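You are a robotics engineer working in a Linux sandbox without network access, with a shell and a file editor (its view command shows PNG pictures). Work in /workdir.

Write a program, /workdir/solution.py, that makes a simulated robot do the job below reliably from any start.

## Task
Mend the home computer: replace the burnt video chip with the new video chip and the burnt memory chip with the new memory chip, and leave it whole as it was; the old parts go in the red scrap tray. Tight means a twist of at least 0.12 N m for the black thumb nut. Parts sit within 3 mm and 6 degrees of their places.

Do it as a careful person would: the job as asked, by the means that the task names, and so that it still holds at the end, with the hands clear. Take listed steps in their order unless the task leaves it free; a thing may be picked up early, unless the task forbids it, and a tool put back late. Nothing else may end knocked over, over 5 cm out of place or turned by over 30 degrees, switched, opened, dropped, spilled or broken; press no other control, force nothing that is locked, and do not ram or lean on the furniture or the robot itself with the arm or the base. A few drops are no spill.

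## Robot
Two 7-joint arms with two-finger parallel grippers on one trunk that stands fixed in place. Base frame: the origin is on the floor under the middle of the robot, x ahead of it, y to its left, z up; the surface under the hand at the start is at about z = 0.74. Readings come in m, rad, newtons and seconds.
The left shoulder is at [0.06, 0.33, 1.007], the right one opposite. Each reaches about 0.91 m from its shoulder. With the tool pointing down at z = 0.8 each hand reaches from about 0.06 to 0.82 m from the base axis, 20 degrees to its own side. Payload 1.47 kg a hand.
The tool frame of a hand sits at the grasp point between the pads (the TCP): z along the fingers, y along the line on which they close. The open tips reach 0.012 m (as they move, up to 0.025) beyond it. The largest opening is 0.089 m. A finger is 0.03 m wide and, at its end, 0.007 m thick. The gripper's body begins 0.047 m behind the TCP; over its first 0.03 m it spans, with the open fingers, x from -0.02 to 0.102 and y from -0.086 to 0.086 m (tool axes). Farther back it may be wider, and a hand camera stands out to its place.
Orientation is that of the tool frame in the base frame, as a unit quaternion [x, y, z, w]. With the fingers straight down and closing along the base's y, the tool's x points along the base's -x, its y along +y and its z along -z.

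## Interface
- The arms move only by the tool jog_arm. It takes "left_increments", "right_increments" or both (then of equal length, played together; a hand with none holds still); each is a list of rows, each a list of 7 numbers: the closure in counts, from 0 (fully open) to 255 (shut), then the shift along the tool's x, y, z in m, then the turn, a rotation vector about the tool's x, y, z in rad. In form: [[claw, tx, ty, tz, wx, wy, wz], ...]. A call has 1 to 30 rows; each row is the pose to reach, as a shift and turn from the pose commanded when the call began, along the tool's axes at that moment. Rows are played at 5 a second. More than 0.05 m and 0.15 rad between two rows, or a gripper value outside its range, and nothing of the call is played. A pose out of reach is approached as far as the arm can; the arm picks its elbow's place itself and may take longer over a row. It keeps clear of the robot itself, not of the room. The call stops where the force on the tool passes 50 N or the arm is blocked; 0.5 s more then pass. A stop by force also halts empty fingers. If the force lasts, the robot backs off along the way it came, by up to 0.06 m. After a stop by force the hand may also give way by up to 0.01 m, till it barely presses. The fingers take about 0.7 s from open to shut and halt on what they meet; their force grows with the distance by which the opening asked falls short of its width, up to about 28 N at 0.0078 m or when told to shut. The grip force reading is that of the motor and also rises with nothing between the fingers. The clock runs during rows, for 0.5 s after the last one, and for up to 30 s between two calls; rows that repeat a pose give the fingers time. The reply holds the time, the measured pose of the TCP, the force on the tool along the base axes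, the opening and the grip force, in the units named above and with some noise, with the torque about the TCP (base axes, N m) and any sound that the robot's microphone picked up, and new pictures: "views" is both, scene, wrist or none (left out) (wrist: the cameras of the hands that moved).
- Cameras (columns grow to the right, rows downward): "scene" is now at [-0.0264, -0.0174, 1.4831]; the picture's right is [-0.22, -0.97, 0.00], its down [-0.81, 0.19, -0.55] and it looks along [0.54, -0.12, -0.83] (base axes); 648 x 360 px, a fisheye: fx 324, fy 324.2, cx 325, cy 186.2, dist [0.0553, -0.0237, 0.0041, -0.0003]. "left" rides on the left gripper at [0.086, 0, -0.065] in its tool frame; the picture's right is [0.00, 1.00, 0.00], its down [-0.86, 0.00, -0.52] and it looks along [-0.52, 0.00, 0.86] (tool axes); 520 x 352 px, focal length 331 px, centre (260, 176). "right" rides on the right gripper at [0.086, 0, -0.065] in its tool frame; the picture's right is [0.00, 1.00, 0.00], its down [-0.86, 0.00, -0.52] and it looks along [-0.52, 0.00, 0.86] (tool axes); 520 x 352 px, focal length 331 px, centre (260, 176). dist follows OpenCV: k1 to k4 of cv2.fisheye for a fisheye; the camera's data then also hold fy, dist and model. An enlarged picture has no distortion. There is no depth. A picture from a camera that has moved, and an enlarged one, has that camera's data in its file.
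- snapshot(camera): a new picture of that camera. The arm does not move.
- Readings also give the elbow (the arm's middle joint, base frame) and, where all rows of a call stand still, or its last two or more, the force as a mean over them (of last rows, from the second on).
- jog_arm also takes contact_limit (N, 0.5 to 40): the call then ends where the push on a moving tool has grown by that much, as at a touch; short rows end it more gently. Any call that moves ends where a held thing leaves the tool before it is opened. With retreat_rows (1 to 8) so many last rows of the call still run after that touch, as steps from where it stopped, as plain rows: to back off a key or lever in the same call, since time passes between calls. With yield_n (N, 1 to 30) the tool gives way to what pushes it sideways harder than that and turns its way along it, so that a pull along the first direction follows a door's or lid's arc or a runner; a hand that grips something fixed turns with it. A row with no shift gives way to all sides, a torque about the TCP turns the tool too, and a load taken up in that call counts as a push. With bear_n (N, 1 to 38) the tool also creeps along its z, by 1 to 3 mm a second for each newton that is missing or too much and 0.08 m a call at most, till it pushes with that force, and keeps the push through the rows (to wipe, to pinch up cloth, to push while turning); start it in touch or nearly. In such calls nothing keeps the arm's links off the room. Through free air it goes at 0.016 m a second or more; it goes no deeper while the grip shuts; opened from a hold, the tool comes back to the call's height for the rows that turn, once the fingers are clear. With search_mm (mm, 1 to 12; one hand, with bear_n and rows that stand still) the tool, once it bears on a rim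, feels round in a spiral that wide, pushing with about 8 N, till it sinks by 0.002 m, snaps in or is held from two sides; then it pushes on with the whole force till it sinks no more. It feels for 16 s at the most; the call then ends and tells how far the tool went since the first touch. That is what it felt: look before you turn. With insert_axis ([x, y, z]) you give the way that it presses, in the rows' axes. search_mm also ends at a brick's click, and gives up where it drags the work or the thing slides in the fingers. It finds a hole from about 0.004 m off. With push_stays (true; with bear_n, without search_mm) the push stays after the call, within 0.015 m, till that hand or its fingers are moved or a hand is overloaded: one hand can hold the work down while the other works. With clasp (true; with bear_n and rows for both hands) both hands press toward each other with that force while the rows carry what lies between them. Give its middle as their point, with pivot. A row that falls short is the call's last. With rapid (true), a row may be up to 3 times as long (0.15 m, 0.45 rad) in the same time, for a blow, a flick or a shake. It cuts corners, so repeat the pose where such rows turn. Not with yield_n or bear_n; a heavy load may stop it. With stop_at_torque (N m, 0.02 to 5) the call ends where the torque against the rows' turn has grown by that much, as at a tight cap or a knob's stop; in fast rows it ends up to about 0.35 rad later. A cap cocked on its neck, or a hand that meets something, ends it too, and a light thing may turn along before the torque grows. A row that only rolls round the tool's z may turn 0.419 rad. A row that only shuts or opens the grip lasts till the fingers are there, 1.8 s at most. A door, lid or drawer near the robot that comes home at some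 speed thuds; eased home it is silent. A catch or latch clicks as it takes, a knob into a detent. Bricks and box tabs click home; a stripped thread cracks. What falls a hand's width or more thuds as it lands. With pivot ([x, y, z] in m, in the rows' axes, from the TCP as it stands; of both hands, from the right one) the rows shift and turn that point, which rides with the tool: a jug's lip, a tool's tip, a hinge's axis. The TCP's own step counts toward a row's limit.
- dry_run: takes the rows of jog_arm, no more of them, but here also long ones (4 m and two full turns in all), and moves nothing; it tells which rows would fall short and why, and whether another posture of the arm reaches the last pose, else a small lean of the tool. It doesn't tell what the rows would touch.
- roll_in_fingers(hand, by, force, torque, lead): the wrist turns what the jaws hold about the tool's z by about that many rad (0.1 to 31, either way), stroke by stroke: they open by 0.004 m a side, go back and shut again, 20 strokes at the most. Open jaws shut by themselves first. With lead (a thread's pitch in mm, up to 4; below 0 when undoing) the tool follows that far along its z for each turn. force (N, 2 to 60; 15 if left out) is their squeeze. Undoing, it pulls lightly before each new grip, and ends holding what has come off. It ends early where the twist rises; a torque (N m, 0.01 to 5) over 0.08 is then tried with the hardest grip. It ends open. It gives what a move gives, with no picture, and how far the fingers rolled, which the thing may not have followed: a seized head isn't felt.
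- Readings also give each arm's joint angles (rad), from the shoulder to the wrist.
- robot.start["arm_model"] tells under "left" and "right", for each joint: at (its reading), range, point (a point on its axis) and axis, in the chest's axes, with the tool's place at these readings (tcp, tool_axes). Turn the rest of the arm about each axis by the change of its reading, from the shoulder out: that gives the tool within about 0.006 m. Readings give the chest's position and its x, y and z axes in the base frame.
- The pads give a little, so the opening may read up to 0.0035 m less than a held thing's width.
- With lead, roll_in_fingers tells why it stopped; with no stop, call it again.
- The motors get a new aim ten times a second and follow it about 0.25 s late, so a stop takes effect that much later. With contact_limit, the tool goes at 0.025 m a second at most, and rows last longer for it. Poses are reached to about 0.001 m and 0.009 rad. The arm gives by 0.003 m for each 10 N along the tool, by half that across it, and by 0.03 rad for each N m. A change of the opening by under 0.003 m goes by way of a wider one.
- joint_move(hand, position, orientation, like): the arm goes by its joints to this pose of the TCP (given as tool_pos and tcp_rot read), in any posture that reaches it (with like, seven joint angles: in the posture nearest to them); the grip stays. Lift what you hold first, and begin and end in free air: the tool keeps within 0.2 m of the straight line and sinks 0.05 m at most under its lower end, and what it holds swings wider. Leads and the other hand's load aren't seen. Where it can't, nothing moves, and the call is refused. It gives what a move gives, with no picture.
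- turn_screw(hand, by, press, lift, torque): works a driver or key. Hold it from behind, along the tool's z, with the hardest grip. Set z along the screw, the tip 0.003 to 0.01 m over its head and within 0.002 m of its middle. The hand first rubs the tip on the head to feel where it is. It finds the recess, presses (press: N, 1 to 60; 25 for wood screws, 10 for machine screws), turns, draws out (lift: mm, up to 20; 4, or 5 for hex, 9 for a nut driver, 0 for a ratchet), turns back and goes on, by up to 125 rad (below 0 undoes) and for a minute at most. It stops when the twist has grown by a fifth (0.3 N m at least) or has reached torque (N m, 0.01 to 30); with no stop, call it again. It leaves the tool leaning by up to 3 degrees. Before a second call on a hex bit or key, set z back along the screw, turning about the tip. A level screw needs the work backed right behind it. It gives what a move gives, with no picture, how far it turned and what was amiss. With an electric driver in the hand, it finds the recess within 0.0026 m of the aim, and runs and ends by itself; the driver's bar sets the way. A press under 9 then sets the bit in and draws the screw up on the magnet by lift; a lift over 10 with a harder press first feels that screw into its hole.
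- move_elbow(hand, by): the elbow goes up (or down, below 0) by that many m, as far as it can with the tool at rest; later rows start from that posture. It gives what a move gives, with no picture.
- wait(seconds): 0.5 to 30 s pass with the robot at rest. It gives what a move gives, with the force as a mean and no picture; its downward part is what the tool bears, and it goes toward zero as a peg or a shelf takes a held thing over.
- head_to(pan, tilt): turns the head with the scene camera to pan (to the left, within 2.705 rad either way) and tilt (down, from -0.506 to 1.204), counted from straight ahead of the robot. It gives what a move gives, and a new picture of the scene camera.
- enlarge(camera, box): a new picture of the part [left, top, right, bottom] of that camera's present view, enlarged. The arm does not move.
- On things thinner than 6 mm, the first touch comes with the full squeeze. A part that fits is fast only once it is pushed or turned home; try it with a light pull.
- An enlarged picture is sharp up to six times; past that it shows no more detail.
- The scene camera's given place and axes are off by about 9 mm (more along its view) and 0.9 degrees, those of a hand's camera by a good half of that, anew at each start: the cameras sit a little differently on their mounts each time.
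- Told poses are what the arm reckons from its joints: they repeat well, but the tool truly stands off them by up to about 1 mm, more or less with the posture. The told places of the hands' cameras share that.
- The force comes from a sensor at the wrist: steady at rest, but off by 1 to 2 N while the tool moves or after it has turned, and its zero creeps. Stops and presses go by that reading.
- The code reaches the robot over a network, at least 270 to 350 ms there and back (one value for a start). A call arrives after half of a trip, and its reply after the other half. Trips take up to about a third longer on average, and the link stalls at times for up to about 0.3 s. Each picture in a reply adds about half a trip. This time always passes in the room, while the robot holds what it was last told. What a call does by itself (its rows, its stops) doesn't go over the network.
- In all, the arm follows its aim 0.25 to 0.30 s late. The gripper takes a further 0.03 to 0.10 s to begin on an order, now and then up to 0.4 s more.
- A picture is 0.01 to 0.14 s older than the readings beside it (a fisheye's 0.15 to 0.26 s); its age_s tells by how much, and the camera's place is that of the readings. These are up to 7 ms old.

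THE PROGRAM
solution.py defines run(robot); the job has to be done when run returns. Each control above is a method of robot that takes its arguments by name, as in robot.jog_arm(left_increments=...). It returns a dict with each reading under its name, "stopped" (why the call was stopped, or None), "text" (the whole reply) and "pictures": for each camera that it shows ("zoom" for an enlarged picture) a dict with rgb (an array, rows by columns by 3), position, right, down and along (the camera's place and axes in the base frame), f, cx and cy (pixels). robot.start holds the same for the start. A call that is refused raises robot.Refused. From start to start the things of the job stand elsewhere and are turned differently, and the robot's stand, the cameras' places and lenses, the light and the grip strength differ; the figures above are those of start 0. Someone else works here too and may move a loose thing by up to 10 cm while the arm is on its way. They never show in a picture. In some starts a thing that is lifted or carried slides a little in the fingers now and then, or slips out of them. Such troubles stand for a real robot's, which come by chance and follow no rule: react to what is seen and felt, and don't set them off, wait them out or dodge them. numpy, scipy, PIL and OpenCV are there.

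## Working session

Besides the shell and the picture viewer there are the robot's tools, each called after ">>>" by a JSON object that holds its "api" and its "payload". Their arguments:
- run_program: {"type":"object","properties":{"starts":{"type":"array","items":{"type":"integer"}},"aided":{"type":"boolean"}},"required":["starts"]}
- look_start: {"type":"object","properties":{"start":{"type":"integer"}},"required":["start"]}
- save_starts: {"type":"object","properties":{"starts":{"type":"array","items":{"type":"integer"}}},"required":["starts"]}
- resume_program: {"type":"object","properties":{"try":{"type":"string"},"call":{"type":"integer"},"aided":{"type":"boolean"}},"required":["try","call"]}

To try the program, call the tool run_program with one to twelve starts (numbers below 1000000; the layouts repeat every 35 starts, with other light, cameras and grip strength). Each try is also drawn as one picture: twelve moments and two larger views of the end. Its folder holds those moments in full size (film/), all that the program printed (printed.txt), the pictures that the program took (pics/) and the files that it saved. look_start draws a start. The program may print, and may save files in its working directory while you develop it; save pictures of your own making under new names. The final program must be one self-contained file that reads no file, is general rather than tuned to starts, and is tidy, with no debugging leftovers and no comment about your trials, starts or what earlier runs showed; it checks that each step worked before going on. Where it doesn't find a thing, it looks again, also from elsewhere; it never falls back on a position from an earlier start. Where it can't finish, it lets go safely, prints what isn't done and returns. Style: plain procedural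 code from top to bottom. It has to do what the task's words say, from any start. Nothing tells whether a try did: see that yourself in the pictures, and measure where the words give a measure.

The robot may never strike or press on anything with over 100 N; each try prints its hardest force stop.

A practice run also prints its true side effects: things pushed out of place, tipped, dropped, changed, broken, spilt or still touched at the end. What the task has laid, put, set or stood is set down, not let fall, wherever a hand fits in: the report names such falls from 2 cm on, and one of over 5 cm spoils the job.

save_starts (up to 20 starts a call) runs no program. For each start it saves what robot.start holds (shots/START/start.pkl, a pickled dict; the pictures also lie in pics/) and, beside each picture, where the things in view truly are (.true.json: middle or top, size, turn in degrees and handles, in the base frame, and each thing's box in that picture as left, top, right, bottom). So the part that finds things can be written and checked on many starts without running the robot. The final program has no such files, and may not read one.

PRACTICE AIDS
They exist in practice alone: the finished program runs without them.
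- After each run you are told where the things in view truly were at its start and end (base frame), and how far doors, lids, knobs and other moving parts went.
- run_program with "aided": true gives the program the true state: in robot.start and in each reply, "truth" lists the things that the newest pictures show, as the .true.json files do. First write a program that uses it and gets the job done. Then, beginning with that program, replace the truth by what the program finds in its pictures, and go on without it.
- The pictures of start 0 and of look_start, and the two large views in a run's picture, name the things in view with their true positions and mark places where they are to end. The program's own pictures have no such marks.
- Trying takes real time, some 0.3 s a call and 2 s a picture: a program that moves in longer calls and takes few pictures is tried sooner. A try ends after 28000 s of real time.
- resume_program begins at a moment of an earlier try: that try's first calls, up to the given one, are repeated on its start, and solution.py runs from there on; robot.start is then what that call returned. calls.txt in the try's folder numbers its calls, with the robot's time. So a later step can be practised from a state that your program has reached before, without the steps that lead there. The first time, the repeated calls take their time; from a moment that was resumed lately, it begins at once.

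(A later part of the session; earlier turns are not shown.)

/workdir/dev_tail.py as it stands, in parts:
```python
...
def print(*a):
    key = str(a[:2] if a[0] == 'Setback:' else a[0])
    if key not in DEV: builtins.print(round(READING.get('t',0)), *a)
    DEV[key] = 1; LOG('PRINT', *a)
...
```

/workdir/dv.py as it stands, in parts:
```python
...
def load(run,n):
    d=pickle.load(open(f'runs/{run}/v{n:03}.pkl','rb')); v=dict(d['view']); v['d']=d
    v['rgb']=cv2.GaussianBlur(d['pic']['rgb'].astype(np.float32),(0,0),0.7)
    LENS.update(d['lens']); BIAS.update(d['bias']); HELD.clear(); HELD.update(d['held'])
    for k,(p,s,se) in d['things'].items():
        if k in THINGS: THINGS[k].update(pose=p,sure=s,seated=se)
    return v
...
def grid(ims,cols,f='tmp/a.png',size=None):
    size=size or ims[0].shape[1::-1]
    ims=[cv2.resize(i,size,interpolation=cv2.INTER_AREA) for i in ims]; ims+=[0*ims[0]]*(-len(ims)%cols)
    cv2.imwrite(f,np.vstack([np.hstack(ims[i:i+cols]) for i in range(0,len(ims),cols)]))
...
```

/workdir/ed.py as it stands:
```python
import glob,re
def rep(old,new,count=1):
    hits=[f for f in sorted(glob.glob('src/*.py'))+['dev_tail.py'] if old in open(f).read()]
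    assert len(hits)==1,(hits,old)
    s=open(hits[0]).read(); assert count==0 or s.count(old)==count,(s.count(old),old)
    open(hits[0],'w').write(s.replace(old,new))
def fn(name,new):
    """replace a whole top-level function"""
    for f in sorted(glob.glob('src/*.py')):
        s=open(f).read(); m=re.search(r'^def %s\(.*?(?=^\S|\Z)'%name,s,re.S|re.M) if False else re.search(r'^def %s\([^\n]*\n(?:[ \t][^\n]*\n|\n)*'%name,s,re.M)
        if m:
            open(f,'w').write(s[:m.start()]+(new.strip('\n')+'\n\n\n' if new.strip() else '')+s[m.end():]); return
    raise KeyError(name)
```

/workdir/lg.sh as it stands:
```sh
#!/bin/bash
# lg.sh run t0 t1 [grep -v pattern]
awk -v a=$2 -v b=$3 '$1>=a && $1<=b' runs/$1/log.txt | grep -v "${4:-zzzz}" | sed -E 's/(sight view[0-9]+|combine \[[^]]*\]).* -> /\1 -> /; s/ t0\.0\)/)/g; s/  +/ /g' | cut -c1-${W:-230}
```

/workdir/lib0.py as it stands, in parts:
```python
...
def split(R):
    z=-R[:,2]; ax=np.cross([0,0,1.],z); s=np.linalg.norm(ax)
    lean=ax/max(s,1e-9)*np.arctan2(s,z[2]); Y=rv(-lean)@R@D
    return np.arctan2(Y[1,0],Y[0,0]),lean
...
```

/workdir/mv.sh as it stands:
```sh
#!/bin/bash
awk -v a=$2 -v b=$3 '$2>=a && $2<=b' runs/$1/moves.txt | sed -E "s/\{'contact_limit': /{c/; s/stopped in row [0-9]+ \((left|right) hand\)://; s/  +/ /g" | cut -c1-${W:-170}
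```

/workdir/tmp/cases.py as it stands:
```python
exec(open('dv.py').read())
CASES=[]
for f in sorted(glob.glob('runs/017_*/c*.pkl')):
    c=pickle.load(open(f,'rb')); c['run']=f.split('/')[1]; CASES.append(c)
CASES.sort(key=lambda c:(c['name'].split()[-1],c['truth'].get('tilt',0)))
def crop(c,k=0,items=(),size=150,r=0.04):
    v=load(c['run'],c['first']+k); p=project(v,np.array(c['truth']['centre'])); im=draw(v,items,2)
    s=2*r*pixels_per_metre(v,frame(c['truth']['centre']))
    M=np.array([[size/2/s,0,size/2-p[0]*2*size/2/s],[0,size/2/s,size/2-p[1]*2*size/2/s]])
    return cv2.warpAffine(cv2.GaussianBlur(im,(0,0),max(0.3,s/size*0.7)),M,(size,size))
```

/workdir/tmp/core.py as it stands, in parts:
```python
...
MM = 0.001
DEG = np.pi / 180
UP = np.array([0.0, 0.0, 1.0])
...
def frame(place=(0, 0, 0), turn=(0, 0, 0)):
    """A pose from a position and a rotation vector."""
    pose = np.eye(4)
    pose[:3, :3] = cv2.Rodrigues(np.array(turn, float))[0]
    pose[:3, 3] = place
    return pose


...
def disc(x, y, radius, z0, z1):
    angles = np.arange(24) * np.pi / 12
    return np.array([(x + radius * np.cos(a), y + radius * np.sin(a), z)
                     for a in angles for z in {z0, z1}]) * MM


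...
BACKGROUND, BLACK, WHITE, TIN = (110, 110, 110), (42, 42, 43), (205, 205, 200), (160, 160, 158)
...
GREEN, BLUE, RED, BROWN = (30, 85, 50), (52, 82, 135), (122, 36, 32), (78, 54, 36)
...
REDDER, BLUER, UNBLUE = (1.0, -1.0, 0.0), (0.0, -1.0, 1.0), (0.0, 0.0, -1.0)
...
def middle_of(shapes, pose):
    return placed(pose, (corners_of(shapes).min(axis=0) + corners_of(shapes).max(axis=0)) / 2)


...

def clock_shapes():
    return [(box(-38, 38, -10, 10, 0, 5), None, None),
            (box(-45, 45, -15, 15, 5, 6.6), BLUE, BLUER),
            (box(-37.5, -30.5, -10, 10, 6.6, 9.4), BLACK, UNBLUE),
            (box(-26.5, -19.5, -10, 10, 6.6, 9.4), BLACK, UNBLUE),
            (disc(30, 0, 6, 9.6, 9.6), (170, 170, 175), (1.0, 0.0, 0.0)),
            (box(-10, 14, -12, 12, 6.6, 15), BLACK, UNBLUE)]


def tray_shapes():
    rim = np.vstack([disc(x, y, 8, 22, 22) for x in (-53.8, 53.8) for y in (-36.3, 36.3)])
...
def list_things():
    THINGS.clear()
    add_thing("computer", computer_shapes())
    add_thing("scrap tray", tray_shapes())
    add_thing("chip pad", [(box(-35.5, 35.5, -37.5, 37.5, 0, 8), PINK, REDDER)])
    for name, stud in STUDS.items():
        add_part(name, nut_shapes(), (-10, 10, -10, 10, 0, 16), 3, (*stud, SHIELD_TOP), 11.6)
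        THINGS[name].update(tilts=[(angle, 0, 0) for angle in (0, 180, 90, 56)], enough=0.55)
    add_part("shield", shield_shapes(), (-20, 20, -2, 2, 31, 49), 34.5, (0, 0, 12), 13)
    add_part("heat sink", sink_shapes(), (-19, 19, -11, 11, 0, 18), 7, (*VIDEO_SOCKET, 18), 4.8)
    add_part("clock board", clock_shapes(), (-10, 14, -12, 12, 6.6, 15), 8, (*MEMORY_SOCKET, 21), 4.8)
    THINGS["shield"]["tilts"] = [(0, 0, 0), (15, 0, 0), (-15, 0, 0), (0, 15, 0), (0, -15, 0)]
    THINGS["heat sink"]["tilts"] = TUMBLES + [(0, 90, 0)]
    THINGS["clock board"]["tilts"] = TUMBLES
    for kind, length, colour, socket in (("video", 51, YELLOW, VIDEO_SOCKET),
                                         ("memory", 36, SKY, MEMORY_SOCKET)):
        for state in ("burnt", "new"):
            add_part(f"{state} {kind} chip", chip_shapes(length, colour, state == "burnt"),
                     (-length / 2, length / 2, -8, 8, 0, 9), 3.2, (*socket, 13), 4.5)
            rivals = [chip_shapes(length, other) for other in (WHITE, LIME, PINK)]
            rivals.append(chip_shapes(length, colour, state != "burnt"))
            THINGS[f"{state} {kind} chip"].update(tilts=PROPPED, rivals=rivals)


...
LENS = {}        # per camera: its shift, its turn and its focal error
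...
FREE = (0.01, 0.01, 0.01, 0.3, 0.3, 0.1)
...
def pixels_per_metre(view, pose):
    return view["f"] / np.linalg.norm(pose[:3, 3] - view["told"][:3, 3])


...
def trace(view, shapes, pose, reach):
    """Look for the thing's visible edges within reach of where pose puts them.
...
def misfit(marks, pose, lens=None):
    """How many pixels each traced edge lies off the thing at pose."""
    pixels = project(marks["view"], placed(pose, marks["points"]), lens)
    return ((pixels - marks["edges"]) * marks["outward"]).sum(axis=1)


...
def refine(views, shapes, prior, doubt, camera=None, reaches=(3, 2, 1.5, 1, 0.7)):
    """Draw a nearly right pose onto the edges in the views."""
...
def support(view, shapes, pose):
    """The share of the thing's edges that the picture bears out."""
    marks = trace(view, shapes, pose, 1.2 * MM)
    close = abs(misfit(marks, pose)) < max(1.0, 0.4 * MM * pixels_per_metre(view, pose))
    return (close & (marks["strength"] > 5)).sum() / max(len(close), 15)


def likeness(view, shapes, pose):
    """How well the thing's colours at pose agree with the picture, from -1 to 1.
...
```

View /workdir/tmp/a.png

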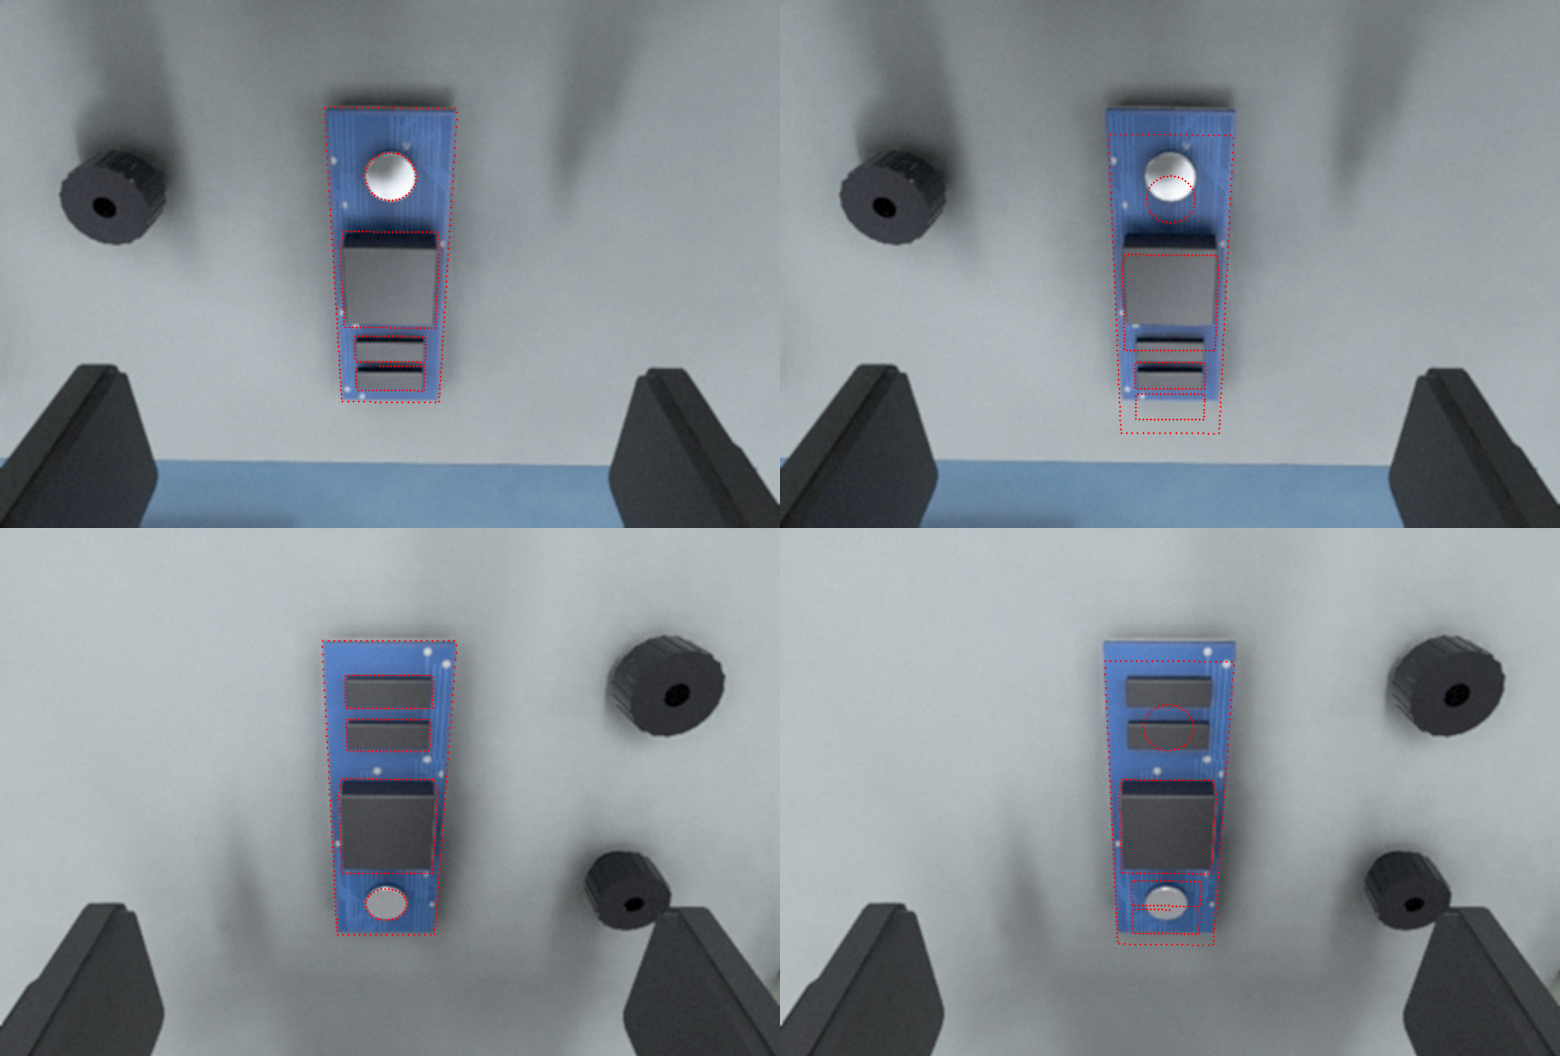

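```bash
cd /workdir && cat > tmp/o4.py <<'E'
exec(open('tmp/cases.py').read())
ims=[]
for i in range(12):
    print(i,CASES[i]['truth'])
for i in (8,9,10,11):
    c=CASES[i]
    ims+=[crop(c,k,[],390,0.055) for k in range(3)]
grid(ims,4)
E
python3 tmp/o4.py
```

```text
0 {'name': 'clock board', 'centre': [0.364, 0.009, 0.747], 'size': [0.09, 0.03, 0.015], 'yaw': -117.0, 'tilt': 0, 'foot_top_z': [0.74, 0.755]}
1 {'name': 'clock board', 'centre': [0.5, -0.096, 0.747], 'size': [0.09, 0.03, 0.015], 'yaw': -155.0, 'tilt': 0, 'foot_top_z': [0.74, 0.755]}
2 {'name': 'clock board', 'centre': [0.497, -0.009, 0.767], 'size': [0.09, 0.03, 0.015], 'yaw': -129.0, 'tilt': 5, 'foot_top_z': [0.756, 0.778]}
3 {'name': 'clock board', 'centre': [0.584, 0.28, 0.755], 'size': [0.09, 0.03, 0.015], 'yaw': -89.0, 'tilt': 10, 'foot_top_z': [0.74, 0.77]}
4 {'name': 'clock board', 'centre': [0.515, -0.021, 0.757], 'size': [0.09, 0.03, 0.015], 'yaw': 155.0, 'tilt': 12, 'foot_top_z': [0.74, 0.774]}
5 {'name': 'clock board', 'centre': [0.612, 0.18, 0.765], 'size': [0.09, 0.03, 0.015], 'yaw': -109.0, 'tilt': 13, 'foot_top_z': [0.751, 0.779]}
6 {'name': 'clock board', 'centre': [0.537, 0.043, 0.762], 'size': [0.09, 0.03, 0.015], 'yaw': -150.0, 'tilt': 13, 'foot_top_z': [0.744, 0.779]}
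7 {'name': 'clock board', 'centre': [0.56, 0.147, 0.765], 'size': [0.09, 0.03, 0.015], 'yaw': -90.0, 'tilt': 25, 'foot_top_z': [0.752, 0.778]}
8 {'name': 'clock board', 'centre': [0.458, 0.095, 0.747], 'size': [0.09, 0.03, 0.015], 'yaw': -117.0, 'tilt': 180, 'foot_top_z': [0.74, 0.755]}
9 {'name': 'clock board', 'centre': [0.554, -0.007, 0.747], 'size': [0.09, 0.03, 0.015], 'yaw': -95.0, 'tilt': 180, 'foot_top_z': [0.74, 0.755]}
10 {'name': 'clock board', 'centre': [0.403, -0.033, 0.747], 'size': [0.09, 0.03, 0.015], 'yaw': -39.0, 'tilt': 180, 'foot_top_z': [0.74, 0.755]}
11 {'name': 'clock board', 'centre': [0.559, 0.071, 0.747], 'size': [0.09, 0.03, 0.015], 'yaw': -93.0, 'tilt': 180, 'foot_top_z': [0.74, 0.755]}
```

View /workdir/tmp/a.png

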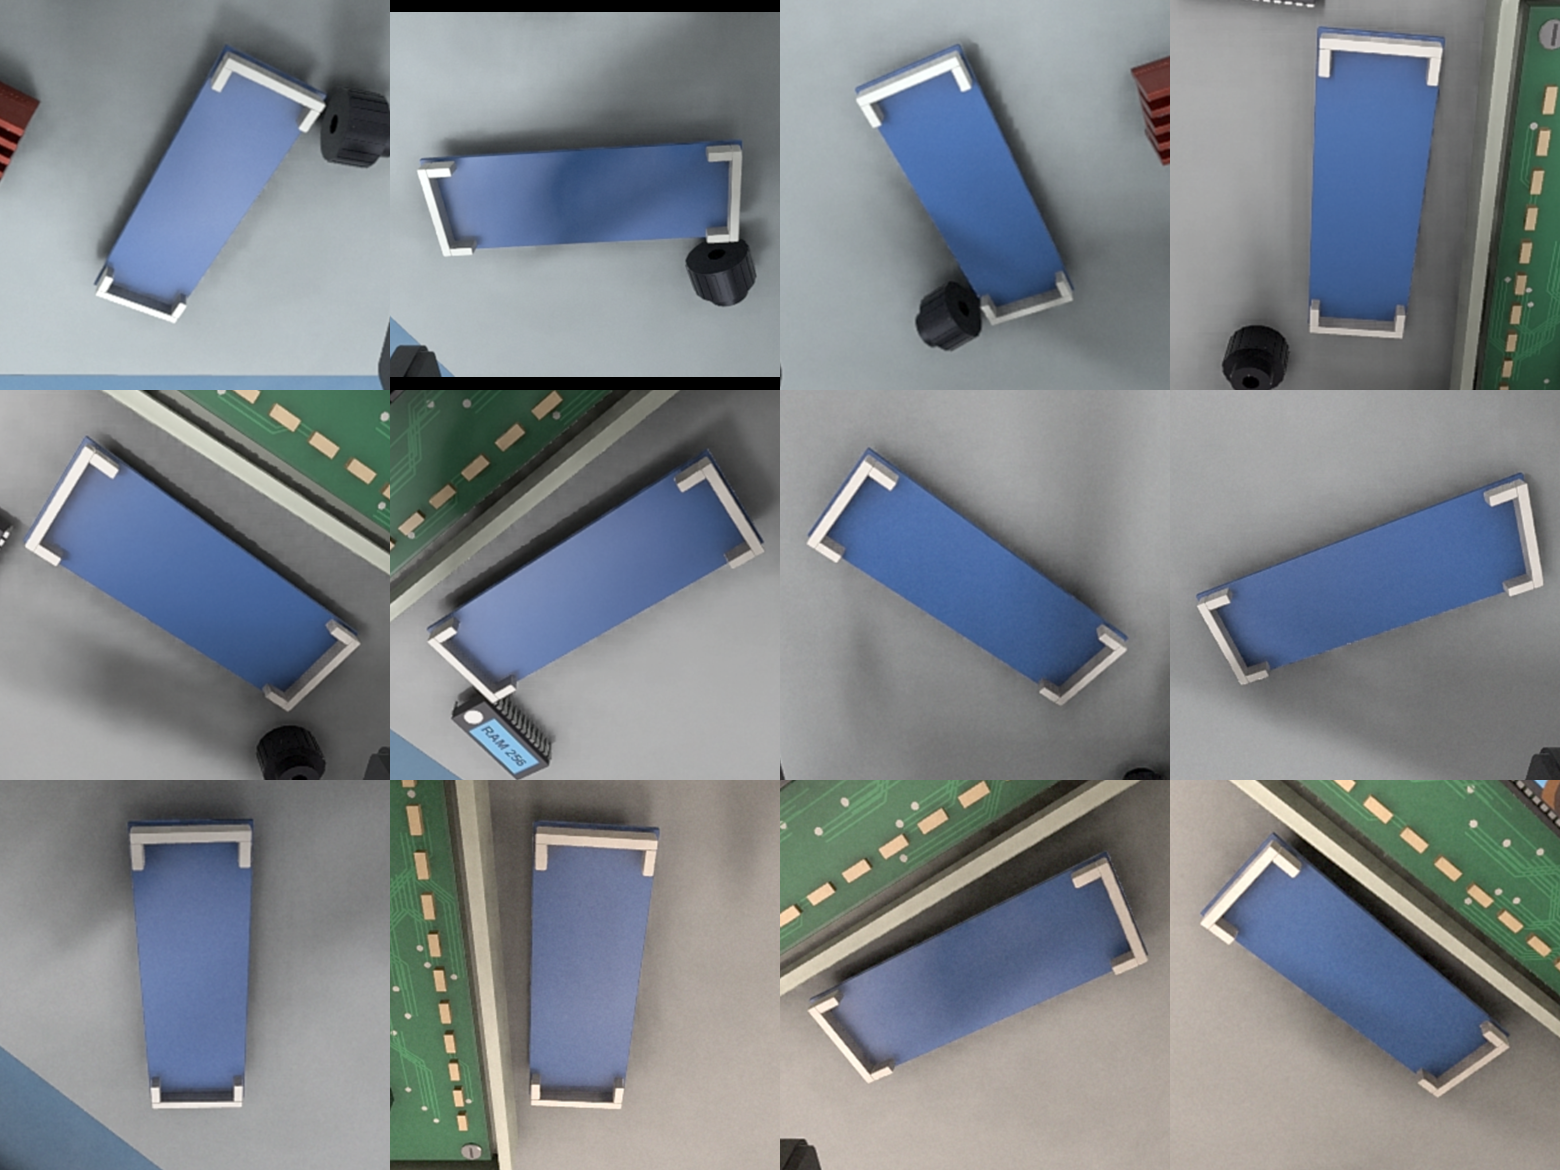

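```bash
cd /workdir && cat > tmp/o5.py <<'E'
exec(open('tmp/cases.py').read())
from scipy.optimize import least_squares
names='L W z0 z1 a0 a1 b0 b1 cw cz dx dr dz k0 k1 kw kz u0 u1 uw u2 uv'.split()
p0=np.array([45,15,5,6.6,-37.5,-30.5,-26.5,-19.5,10,9.4,30,6,9.6,-10,14,12,15,41.5,44.5,14.5,35,11.5])
def mk(p):
    L,W,z0,z1,a0,a1,b0,b1,cw,cz,dx,dr,dz,k0,k1,kw,kz,u0,u1,uw,u2,uv=p
    s=[(box(e*u0,e*u1,-uw,uw,0,z0),WHITE,None) for e in (-1,1)]
    s+=[(box(e*u2,e*u0,f*uv,f*uw,0,z0),WHITE,None) for e in (-1,1) for f in (-1,1)]
    return s+[(box(-L,L,-W,W,z0,z1),BLUE,BLUER),(box(a0,a1,-cw,cw,z1,cz),BLACK,UNBLUE),(box(b0,b1,-cw,cw,z1,cz),BLACK,UNBLUE),
      (disc(dx,0,dr,dz,dz),(170,170,175),(1.,0,0)),(box(k0,k1,-kw,kw,z1,kz),BLACK,UNBLUE)]
def box(x0,x1,y0,y1,z0,z1): return np.array(list(itertools.product((x0,x1),(y0,y1),(z0,z1))))*MM
groups=[]
for i in range(12):
    c=CASES[i]; vs=[load(c['run'],c['first']+k) for k in range(3)]
    for v in vs: LENS['c%d'%i]=LENS[v['camera']].copy()
    for v in vs: v['camera']='c%d'%i
    T=c['truth']; s=mk(p0); best=(0,None)
    for ax in np.arange(0,360,30)*DEG if 0<T['tilt']<180 else (T['yaw']*DEG,):
        q=frame(T['centre'],np.array([np.cos(ax),np.sin(ax),0])*T['tilt']*DEG)@frame(turn=UP*T['yaw']*DEG)@frame((0,0,-.0075))
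        q=refine(vs,s,q,FREE); best=max(best,(np.mean([support(v,s,q) for v in vs]),q),key=first)
    groups.append([vs,best[1]]); print(i,T['tilt'],'%.2f'%best[0],(middle_of(s,best[1])-T['centre'])*1000)
p=p0.copy()
def score(p):
    s=mk(p); tot=0
    for vs,q in groups:
        for v in vs:
            m=trace(v,s,q,1.2*MM); e=misfit(m,q)/pixels_per_metre(v,q)/MM
            tot+=(np.exp(-(e/0.35)**2)*(m['strength']>5)).mean()
    return tot/36
b=score(p)
for step in (0.4,0.4,0.2,0.2,0.1):
    for k in range(len(p)):
        for d in (step,-step):
            q=p.copy(); q[k]+=d; r=score(q)
            if r>b: b,p=r,q; break
    for g in groups: g[1]=refine(g[0],mk(p),g[1],FREE)
    b=score(p); print('%.3f'%b,dict(zip(names,np.round(p,1).tolist())))
for i,(vs,q) in enumerate(groups): print(i,['%.2f/%.2f'%(support(v,mk(p),q),likeness(v,mk(p),q)) for v in vs],(middle_of(mk(p),q)-CASES[i]['truth']['centre'])*1000)
grid([crop(CASES[i],k,[(mk(p),groups[i][1])],390,0.055) for i in (0,1,9,11) for k in (0,1)],4)
E
python3 tmp/o5.py
```

```text
0 0 0.76 [-0.04  0.53 -0.47]
1 0 0.77 [0.21 0.79 0.24]
2 5 0.76 [-0.34 -0.23  0.18]
3 10 0.72 [ 0.6   0.13 -0.41]
4 12 0.80 [-0.08  0.76 -1.34]
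5 13 0.81 [-0.18  0.37 -0.09]
6 13 0.69 [-0.33  0.54 -0.55]
7 25 0.67 [ 0.29 -0.06 -1.05]
8 180 0.58 [-0.25 -0.39 -0.17]
9 180 0.62 [ 0.11 -0.64 -0.65]
10 180 0.67 [0.19 0.2  0.08]
11 180 0.66 [ 0.1   0.14 -0.59]
0.656 {'L': 45.0, 'W': 15.0, 'z0': 5.0, 'z1': 6.6, 'a0': -37.5, 'a1': -30.5, 'b0': -26.5, 'b1': -19.5, 'cw': 10.0, 'cz': 9.4, 'dx': 30.0, 'dr': 6.0, 'dz': 9.6, 'k0': -9.6, 'k1': 13.6, 'kw': 11.6, 'kz': 14.6, 'u0': 41.5, 'u1': 44.1, 'uw': 14.1, 'u2': 35.0, 'uv': 11.5}
0.656 {'L': 45.0, 'W': 15.0, 'z0': 5.0, 'z1': 6.6, 'a0': -37.5, 'a1': -30.5, 'b0': -26.5, 'b1': -19.5, 'cw': 10.0, 'cz': 9.4, 'dx': 30.0, 'dr': 6.0, 'dz': 9.6, 'k0': -9.6, 'k1': 13.6, 'kw': 11.6, 'kz': 14.6, 'u0': 41.5, 'u1': 44.1, 'uw': 14.1, 'u2': 35.0, 'uv': 11.5}
0.685 {'L': 44.8, 'W': 14.8, 'z0': 4.8, 'z1': 6.6, 'a0': -37.5, 'a1': -30.5, 'b0': -26.5, 'b1': -19.5, 'cw': 9.8, 'cz': 9.4, 'dx': 30.0, 'dr': 6.0, 'dz': 9.8, 'k0': -9.6, 'k1': 13.6, 'kw': 11.8, 'kz': 14.4, 'u0': 41.5, 'u1': 44.1, 'uw': 14.1, 'u2': 35.0, 'uv': 11.7}
0.687 {'L': 44.8, 'W': 14.8, 'z0': 4.8, 'z1': 6.6, 'a0': -37.5, 'a1': -30.5, 'b0': -26.5, 'b1': -19.5, 'cw': 9.8, 'cz': 9.4, 'dx': 30.0, 'dr': 6.0, 'dz': 9.6, 'k0': -9.6, 'k1': 13.6, 'kw': 11.8, 'kz': 14.4, 'u0': 41.5, 'u1': 44.1, 'uw': 14.1, 'u2': 35.0, 'uv': 11.5}
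0.696 {'L': 44.8, 'W': 14.8, 'z0': 4.8, 'z1': 6.6, 'a0': -37.4, 'a1': -30.5, 'b0': -26.4, 'b1': -19.6, 'cw': 9.9, 'cz': 9.4, 'dx': 30.0, 'dr': 6.0, 'dz': 9.6, 'k0': -9.7, 'k1': 13.7, 'kw': 11.7, 'kz': 14.3, 'u0': 41.5, 'u1': 44.0, 'uw': 14.0, 'u2': 35.1, 'uv': 11.5}
0 ['0.73/0.67', '0.77/0.75', '0.95/0.88'] [-0.01  0.55 -0.71]
1 ['0.91/0.92', '0.98/0.93', '0.92/0.74'] [0.22 0.87 0.03]
2 ['0.91/0.93', '0.94/0.89', '0.93/0.78'] [-0.32 -0.17 -0.15]
3 ['0.77/0.84', '0.93/0.85', '0.76/0.84'] [ 0.61  0.08 -0.63]
4 ['0.95/0.89', '0.91/0.92', '0.78/0.71'] [ 0.04  0.89 -1.42]
5 ['0.92/0.82', '0.81/0.81', '0.95/0.87'] [-0.04  0.35 -0.34]
6 ['0.72/0.76', '0.86/0.78', '0.82/0.85'] [-0.23  0.49 -0.77]
7 ['0.94/0.78', '0.76/0.82', '0.71/0.90'] [ 0.5   0.08 -1.08]
8 ['0.62/0.79', '0.81/0.88', '0.83/0.95'] [-0.1  -0.28  0.37]
9 ['0.89/0.97', '0.84/0.93', '0.70/0.80'] [ 0.23 -0.55  0.05]
10 ['0.86/0.95', '0.89/0.95', '0.85/0.83'] [0.23 0.29 0.46]
11 ['0.77/0.68', '0.81/0.76', '0.86/0.89'] [ 0.17  0.13 -0.09]
```

View /workdir/tmp/a.png

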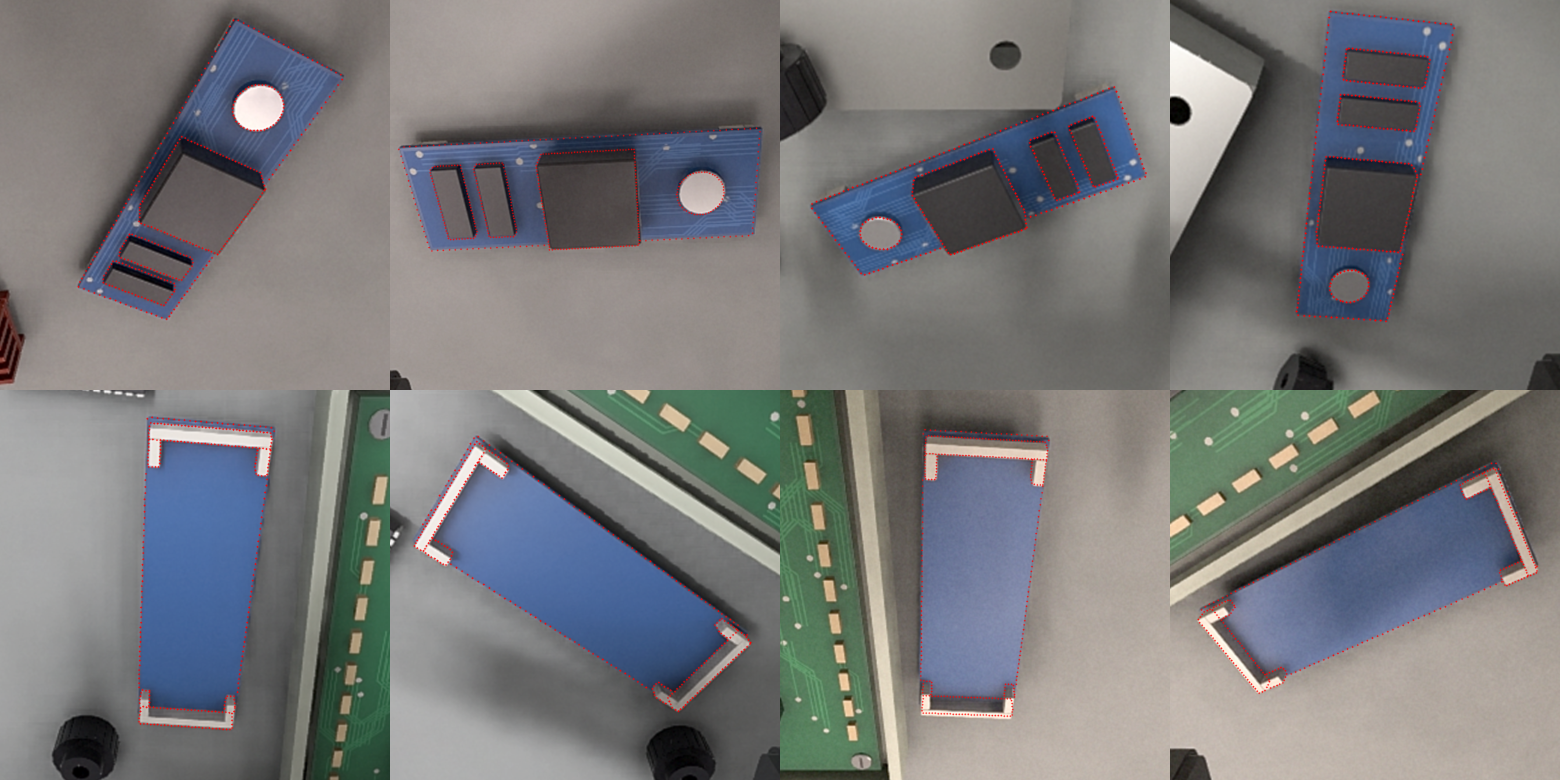

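```bash
cd /workdir && cat > tmp/e4.py <<'E'
from ed import *
fn('clock_shapes','''def clock_shapes():
    brackets = [box(41.5, 44, -14, 14, 0, 4.8), box(35, 41.5, -14, -11.5, 0, 4.8),
                box(35, 41.5, 11.5, 14, 0, 4.8)]
    return [(bracket * [end, 1, 1], WHITE, None) for bracket in brackets for end in (-1, 1)] + [
        (box(-44.8, 44.8, -14.8, 14.8, 4.8, 6.6), BLUE, BLUER),
        (box(-37.4, -30.6, -9.9, 9.9, 6.6, 9.4), BLACK, UNBLUE),
        (box(-26.4, -19.6, -9.9, 9.9, 6.6, 9.4), BLACK, UNBLUE),
        (disc(30, 0, 6, 9.6, 9.6), (170, 170, 175), (1.0, 0.0, 0.0)),
        (box(-9.7, 13.7, -11.7, 11.7, 6.6, 14.5), BLACK, UNBLUE)]
''')
rep("0, 9), 3.2, (*socket","0, 9), 3.6, (*socket")
E
PYTHONPATH=. python3 tmp/e4.py; python3 tmp/b6.py clock; ./lg.sh 019_start0 935 975; ./mv.sh 019_start0 945 953;  ./lg.sh 019_start60 1045 1080; ./mv.sh 019_start60 1054 1060; grep -c examine runs/019*/log.txt; grep -h "examine.*None" runs/019*/log.txt | cut -c1-150 | head -40
```

```text
12 of 12 cpu 2.9 mean err [0.88 1.02 0.45]
 939.7 sight view48 -> (472.2 255.5 739.6 y-89.6 t0.1) sup 0.95 like 0.87 
 939.7 examine shield (471.0 255.6 740.0 y-90.0) True 0.0000 -> (472.1 255.1 740.0 y-89.6) T[[472 255 764] y-90.0 t0 z[0.74, 0.788]] 
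 939.7 plan_proper_grip shield -> [left (472.1 255.1 799.1 y-89.6 t-0.0) 0.0040] 
 951.4 PRINT Setback: the fingers missed the shield
 951.4 >>> fit shield call 462 real 1170
 955.6 sight view49 -> (477.8 219.5 755.2 y92.5 t13.9) sup 0.04 like 0.21 cpu6.8
 955.6 examine shield (472.1 255.1 740.0 y-89.6) True 0.0000 -> None T[[382 225 764] y-88.0 t0 z[0.74, 0.788]] cpu6.9
 969.6 changes view50 shield -> [(431.5 201.5 740.0 y0.0) (405.6 235.2 740.0 y0.0) (522.4 -10.3 740.0 y0.0) (851.0 99.8 740.0 y0.0)] 
 969.6 candidates [view51 view52] shield False -> [(377.2 228.4 740.0 y-87.5)] cpu16.2
457 945.2 l 1 215 {c5} (471.8 255.7 799.1 y-89.6 t-0.4) F [0.1, 0.0, -0.2] Mz 0.01 op 0.0144 0.0 j 0.7 0.2 -0.5 2.4 0.1 0.6 -1.5 
458 946.3 l 1 215 (472.6 254.4 799.4 y-89.6 t-0.3) F [0.2, 0.1, -0.1] Mz 0.01 op 0.0144 0.1 j 0.7 0.2 -0.5 2.4 0.1 0.6 -1.5 
459 947.6 l 1 215 (471.9 255.5 798.1 y-89.7 t-0.4) F [-0.1, 0.1, -0.3] Mz 0.0 op 0.0144 0.1 j 0.7 0.2 -0.5 2.4 0.1 0.6 -1.5 
460 948.7 l 1 215 (471.4 255.4 799.5 y-89.7 t-0.2) F [0.2, 0.0, -0.4] Mz -0.01 op 0.0144 0.0 j 0.7 0.1 -0.5 2.4 0.1 0.6 -1.5 
461 950.0 l 1 255 (471.4 255.4 799.4 y-89.7 t-0.2) F [0.1, 0.0, -0.4] Mz 0.0 op 0.0 20.2 j 0.7 0.1 -0.5 2.4 0.1 0.6 -1.5 
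462 951.4 l 1 215 (471.5 255.4 799.4 y-89.7 t-0.2) F [0.0, 0.0, -0.2] Mz 0.0 op 0.0141 0.1 j 0.7 0.1 -0.5 2.4 0.1 0.6 -1.5 
463 952.5 l 1 215 (471.5 255.4 826.2 y-89.7 t-0.4) F [-0.3, 0.1, -0.5] Mz 0.0 op 0.0141 0.0 j 0.7 0.1 -0.6 2.4 0.1 0.7 -1.4 
1047.5 sight view52 -> (412.4 -123.4 740.7 y34.6 t0.5) sup 0.91 like 0.79 
1047.5 examine near nut (412.2 -123.0 740.0 y30.3) True 0.0000 -> (412.4 -122.8 740.0 y30.6) T[[613 30 791] y71.0 t0 z[0.783, 0.799]] T[[613 -94 791] y-19.0 t0 z[0.783, 0.799]] T[[ 412 -122 748] y62.0 t0 z[0.74, 0.756]] 
1047.5 plan_proper_grip near nut -> [left (412.4 -122.8 768.0 y-59.4) 0.0200] 
1058.8 PRINT Setback: the fingers missed the near nut
1058.8 >>> fit near nut call 531 real 1330
1063.2 sight view53 -> (404.0 -115.8 744.3 y-95.7 t53.6) sup 0.01 like 0.10 
1063.2 examine near nut (412.4 -122.8 740.0 y-59.4) True 0.0000 -> None T[[613 30 791] y71.0 t0 z[0.783, 0.799]] T[[613 -94 791] y-19.0 t0 z[0.783, 0.799]] T[[ 349 -193 748] y67.0 t0 z[0.74, 0.756]] 
1073.2 changes view54 near nut -> [(347.9 -197.9 740.0 y0.0) (514.9 -97.3 784.0 y0.0) (708.6 80.7 740.0 y0.0) (639.2 183.6 740.0 y0.0)] 
1073.2 candidates [view55 view56] near nut False -> [(349.4 -194.7 740.0 y175.0)] cpu4.4
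528 1054.8 l 1 169 (412.3 -121.7 768.5 y-59.4 t-0.3) F [0.3, 0.1, -0.1] Mz 0.0 op 0.0296 0.0 j 1.2 0.6 -0.4 1.8 0.3 0.8 -0.3 
529 1055.9 l 1 169 (412.5 -122.8 767.6 y-59.5 t-0.3) F [0.3, 0.0, 0.0] Mz 0.0 op 0.0296 0.0 j 1.2 0.6 -0.3 1.8 0.3 0.8 -0.3 
530 1057.4 l 1 255 (412.4 -122.8 767.7 y-59.3 t-0.3) F [0.4, 0.0, 0.1] Mz 0.0 op 0.0 22.2 j 1.2 0.6 -0.4 1.8 0.3 0.8 -0.3 
531 1058.8 l 1 169 (412.4 -122.8 767.7 y-59.5 t-0.3) F [0.3, 0.0, -0.1] Mz 0.0 op 0.0299 0.1 j 1.2 0.6 -0.4 1.8 0.3 0.8 -0.3 
runs/019_start0/log.txt:27
runs/019_start10/log.txt:27
runs/019_start19/log.txt:24
runs/019_start33/log.txt:28
runs/019_start36/log.txt:19
runs/019_start41/log.txt:25
runs/019_start47/log.txt:27
runs/019_start52/log.txt:23
runs/019_start56/log.txt:34
runs/019_start60/log.txt:25
runs/019_start64/log.txt:21
runs/019_start67/log.txt:19
 955.6  examine shield (472.1 255.1 740.0 y-89.6 t0.0) True 0.0000 -> None T[[382 225 764] y-88.0 t0 z[0.74, 0.788]] cpu6.9
1166.4  examine near nut (462.6 14.2 740.0 y-29.9 t0.0) True 0.0000 -> None T[[663  80 791] y-62.0 t0 z[0.783, 0.799]] T[[663 -44 791] y-33.0 t0 z[0.7
 440.5  examine heat sink (708.5 211.2 740.0 y-90.0 t0.0) False 0.0000 -> None T[[714 285 749] y-90.0 t0 z[0.74, 0.758]] cpu9.3
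 470.3  examine heat sink (728.3 131.6 752.0 y0.0 t0.0) False 1.0472 -> None T[[714 285 749] y-90.0 t0 z[0.74, 0.758]] cpu9.7
 870.5  examine new memory chip (630.6 74.4 754.8 y-89.8 t0.0) False 0.0000 -> None T[[589  80 762] y-28.0 t18 z[0.752, 0.773]] cpu2.5
 885.0  examine_pins new memory chip (630.6 74.4 754.8 y-89.8 t0.0) -> None T[[589  80 762] y-28.0 t18 z[0.752, 0.773]] cpu8.7
 812.6  examine far left nut (552.6 163.2 740.0 y29.8 t0.0) True 0.0000 -> None T[[495 113 748] y154.0 t0 z[0.74, 0.756]] T[[405 -93 748] y55.0 t0 z[0
 839.6  examine far left nut (564.1 97.5 740.0 y0.0 t0.0) False 1.0472 -> None T[[495 113 748] y154.0 t0 z[0.74, 0.756]] T[[405 -93 748] y55.0 t0 z[0.
 760.7  examine new memory chip (677.3 -65.8 740.0 y-2.5 t0.0) False 0.0000 -> None T[[773 -52 745] y94.0 t0 z[0.74, 0.749]] cpu2.0
 777.5  examine_pins new memory chip (677.3 -65.8 740.0 y-2.5 t0.0) -> None T[[773 -52 745] y94.0 t0 z[0.74, 0.749]] cpu10.6
 815.4  examine new memory chip (624.0 29.0 756.0 y0.0 t0.0) False 1.0472 -> None T[[773 -52 745] y94.0 t0 z[0.74, 0.749]] cpu2.6
 831.9  examine_pins new memory chip (624.0 29.0 756.0 y0.0 t0.0) -> None T[[773 -52 745] y94.0 t0 z[0.74, 0.749]] cpu8.1
 858.6  examine new memory chip (837.8 101.5 740.0 y0.0 t0.0) False 0.0000 -> None T[[773 -52 745] y94.0 t0 z[0.74, 0.749]] 
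 882.0  examine_pins new memory chip (837.8 101.5 740.0 y0.0 t0.0) -> None T[[773 -52 745] y94.0 t0 z[0.74, 0.749]] cpu7.9
 904.1  examine new memory chip (439.4 78.4 740.0 y0.0 t0.0) False 1.0472 -> None T[[773 -52 745] y94.0 t0 z[0.74, 0.749]] cpu2.9
 926.9  examine_pins new memory chip (439.4 78.4 740.0 y0.0 t0.0) -> None T[[773 -52 745] y94.0 t0 z[0.74, 0.749]] 
1373.8  examine near nut (512.5 -42.6 740.0 y30.2 t0.0) True 0.0000 -> None T[[713  80 791] y-100.0 t0 z[0.783, 0.799]] T[[713 -44 791] y-140.0 t0 z[0
1063.2  examine near nut (412.4 -122.8 740.0 y-59.4 t0.0) True 0.0000 -> None T[[613  30 791] y71.0 t0 z[0.783, 0.799]] T[[613 -94 791] y-19.0 t0 z[0.
```

```bash
cd /workdir && for r in runs/01[3-69]*; do grep -A12 "slipped out" $r/log.txt | awk -v r=$r '/slipped out/{t=$1; n=$0; sub(/.*Setback: the /,"",n); sub(/ slipped.*/,"",n); f=1; next} f&&/examine/{s=$0; sub(/.*examine [a-z ]*/,"",s); sub(/False.*-> /,"->",s); print r,t,n,substr(s,1,230); f=0}'; done | cut -c6-260; grep -h "left the tool" runs/01[3-69]*/moves.txt | sed -E 's/ j [-0-9. ]+/ /' | cut -c1-200
```

```text
013_start11 505.6 new video chip (505.2 -9.9 740.0 y-90.2 t0.0) ->None T[[451   2 745] y-89.0 t180 z[0.74, 0.749]] cpu1.7
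013_start21 705.5 burnt memory chip (840.3 -85.7 740.0 y89.7 t0.0) ->(840.6 -84.6 740.0 y90.0 t0.0) T[[840 -85 751] y-90.0 t0 z[0.74, 0.762]] 
013_start5 299.6 far right nut (612.0 -95.1 795.0 y22.6 t0.0) ->None T[[524 149 748] y-88.0 t0 z[0.74, 0.756]] T[[ 661 -165  749] y-131.0 t90 z[0.736, 0.762]] T[[517 -94 791] y-90.0 t0 z[0.783, 0.799]] 
013_start5 418.9 far right nut (654.5 -158.8 740.0 y48.3 t0.0) ->None T[[ 659 -165  749] y-79.0 t57 z[0.734, 0.765]] T[[517 -94 791] y-90.0 t0 z[0.783, 0.799]] 
016_start10 782.7 new memory chip (770.3 137.0 740.0 y-14.1 t0.0) ->None T[[780 165 745] y3.0 t180 z[0.74, 0.749]] cpu5.4
016_start33 398.5 shield (664.9 119.4 762.0 y-89.7 t0.0) ->(664.0 117.5 758.3 y-90.9 t0.0) T[[664 119 784] y-91.0 t6 z[0.752, 0.815]] 
016_start33 669.4 burnt memory chip (839.6 15.4 740.0 y90.3 t0.0) ->(840.1 15.3 740.0 y90.4 t0.0) T[[840  15 751] y-90.0 t0 z[0.74, 0.762]] 
019_start10 851.4 shield (404.2 -160.6 740.0 y-90.0 t0.0) ->(406.4 -159.8 740.0 y-88.0 t0.0) T[[ 406 -159  764] y-88.0 t0 z[0.74, 0.788]] 
019_start10 914.4 far left nut (661.9 138.2 740.0 y-42.2 t0.0) ->(650.8 167.1 740.0 y-64.9 t0.0) T[[651 168 748] y8.0 t0 z[0.74, 0.756]] T[[453 -42 748] y16.0 t0 z[0.74, 0.756]] T[[463  14 748] y-68.0 t0 z[0.74, 0.756]] cpu2.9
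019_start33 429.7 heat sink (708.5 211.2 740.0 y-90.0 t0.0) ->None T[[714 285 749] y-90.0 t0 z[0.74, 0.758]] cpu9.3
019_start33 951.4 far left nut (682.5 240.5 740.0 y-45.7 t0.0) ->(670.6 261.9 740.0 y-118.8 t0.0) T[[670 262 748] y-81.0 t0 z[0.74, 0.756]] T[[519  56 748] y-10.0 t0 z[0.74, 0.756]] T[[528 -18 748] y-113.0 t0 z[0.74, 0.756]] cpu3.4
019_start47 856.5 new memory chip (630.6 74.4 754.8 y-89.8 t0.0) ->None T[[589  80 762] y-28.0 t18 z[0.752, 0.773]] cpu2.5
239 502.6 l 2 255  (501.0 -10.6 823.5 y179.1 t-14.3) F [0.1, 0.2, -0.4] Mz -0.01 op 0.0 23.1 stopped in row 2 (left hand): the held thing left the tool; the commanded pose is now the measured one
342 702.2 l 9 255  (637.0 20.1 838.9 y-90.0 t-1.0) F [0.7, -1.4, 0.1] Mz 0.01 op 0.0 22.8 stopped in row 2 (left hand): the held thing left the tool; the commanded pose is now the measured one
111 296.4 r 13 255  (612.7 -96.4 818.8 y-112.4 t-0.4) F [-0.5, 0.1, 1.6] Mz 0.01 op 0.0 20.7 stopped in row 4 (right hand): the held thing left the tool; the commanded pose is now the measured one
175 415.8 r 1 255 {'contact_limit': 20} (670.5 -163.9 790.4 y48.2 t-8.5) F [0.0, -0.1, 0.1] Mz 0.0 op 0.0 20.1 stopped in row 1 (right hand): the held thing left the tool; the commanded pose is now th
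378 779.6 l 3 255  (768.5 138.2 785.2 y-13.5 t-3.1) F [-0.3, 0.0, -0.7] Mz 0.01 op 0.0 22.9 stopped in row 1 (left hand): the held thing left the tool; the commanded pose is now the measured one
325 666.4 l 9 255  (774.4 48.2 839.1 y-91.3 t-20.4) F [0.4, -0.4, 0.2] Mz 0.0 op 0.0 22.5 stopped in row 8 (left hand): the held thing left the tool; the commanded pose is now the measured one
485 910.8 l 6 255  (661.8 77.5 834.8 y-89.8 t-0.4) F [0.2, 0.3, 0.3] Mz -0.03 op 0.0 20.6 stopped in row 6 (left hand): the held thing left the tool; the commanded pose is now the measured one
506 948.4 l 6 255  (710.5 183.1 836.4 y-89.1 t-0.6) F [0.1, -0.3, 0.0] Mz 0.01 op 0.0 23.0 stopped in row 6 (left hand): the held thing left the tool; the commanded pose is now the measured one
430 853.4 l 2 255  (631.0 75.0 800.5 y90.4 t-0.1) F [0.1, -0.1, -0.2] Mz 0.01 op 0.0 23.1 stopped in row 2 (left hand): the held thing left the tool; the commanded pose is now the measured one
```

```bash
cd /workdir && python3 tmp/b6.py sink nut shield | cut -c1-250; cat > tmp/o4.py <<'E'
exec(open('tmp/cases.py').read())
ims=[]
for i in range(83,95): print(i,CASES[i]['truth']['tilt'],CASES[i]['truth']['size'],end='; ')
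for i in (89,91,92,93,94):
    c=CASES[i]
    ims+=[crop(c,k,[],310,0.03) for k in range(3)]
grid(ims,5,'tmp/b.png')
E
python3 tmp/o4.py
```

```text
52 far left nut t90 NONE e14 t-29 y+0 0.41/0.46/0.43 | e10 t-18 y+0 0.40/0.49/0.43 | e15 t-80 y+0 B0.31/0.13/0.34 0.30/0.34/0.33
73 near nut t115 NONE e25 t-109 y+0 0.49/0.42/0.47 | e84 t-46 y+0 0.62/0.20/0.53 | e31 t-53 y+0 B0.18/-0.15/0.24 0.26/0.24/0.30
89 heat sink t34 NONE e2 t+3 y+0 0.60/0.80/0.66 | e8 t-27 y+1 0.27/0.84/0.39
92 heat sink t90 NONE e3 t-78 y+2 0.41/0.84/0.52 | e9 t-85 y+0 0.23/0.73/0.33
40 of 44 cpu 2.9 mean err [0.83 0.5  0.08]
83 0 [0.038, 0.022, 0.018]; 84 0 [0.038, 0.022, 0.018]; 85 0 [0.038, 0.022, 0.018]; 86 0 [0.038, 0.022, 0.018]; 87 0 [0.038, 0.022, 0.018]; 88 12 [0.038, 0.022, 0.018]; 89 34 [0.038, 0.022, 0.018]; 90 90 [0.038, 0.022, 0.018]; 91 90 [0.038, 0.022, 0.018]; 92 90 [0.038, 0.022, 0.018]; 93 180 [0.038, 0.022, 0.018]; 94 180 [0.038, 0.022, 0.018]; 
```

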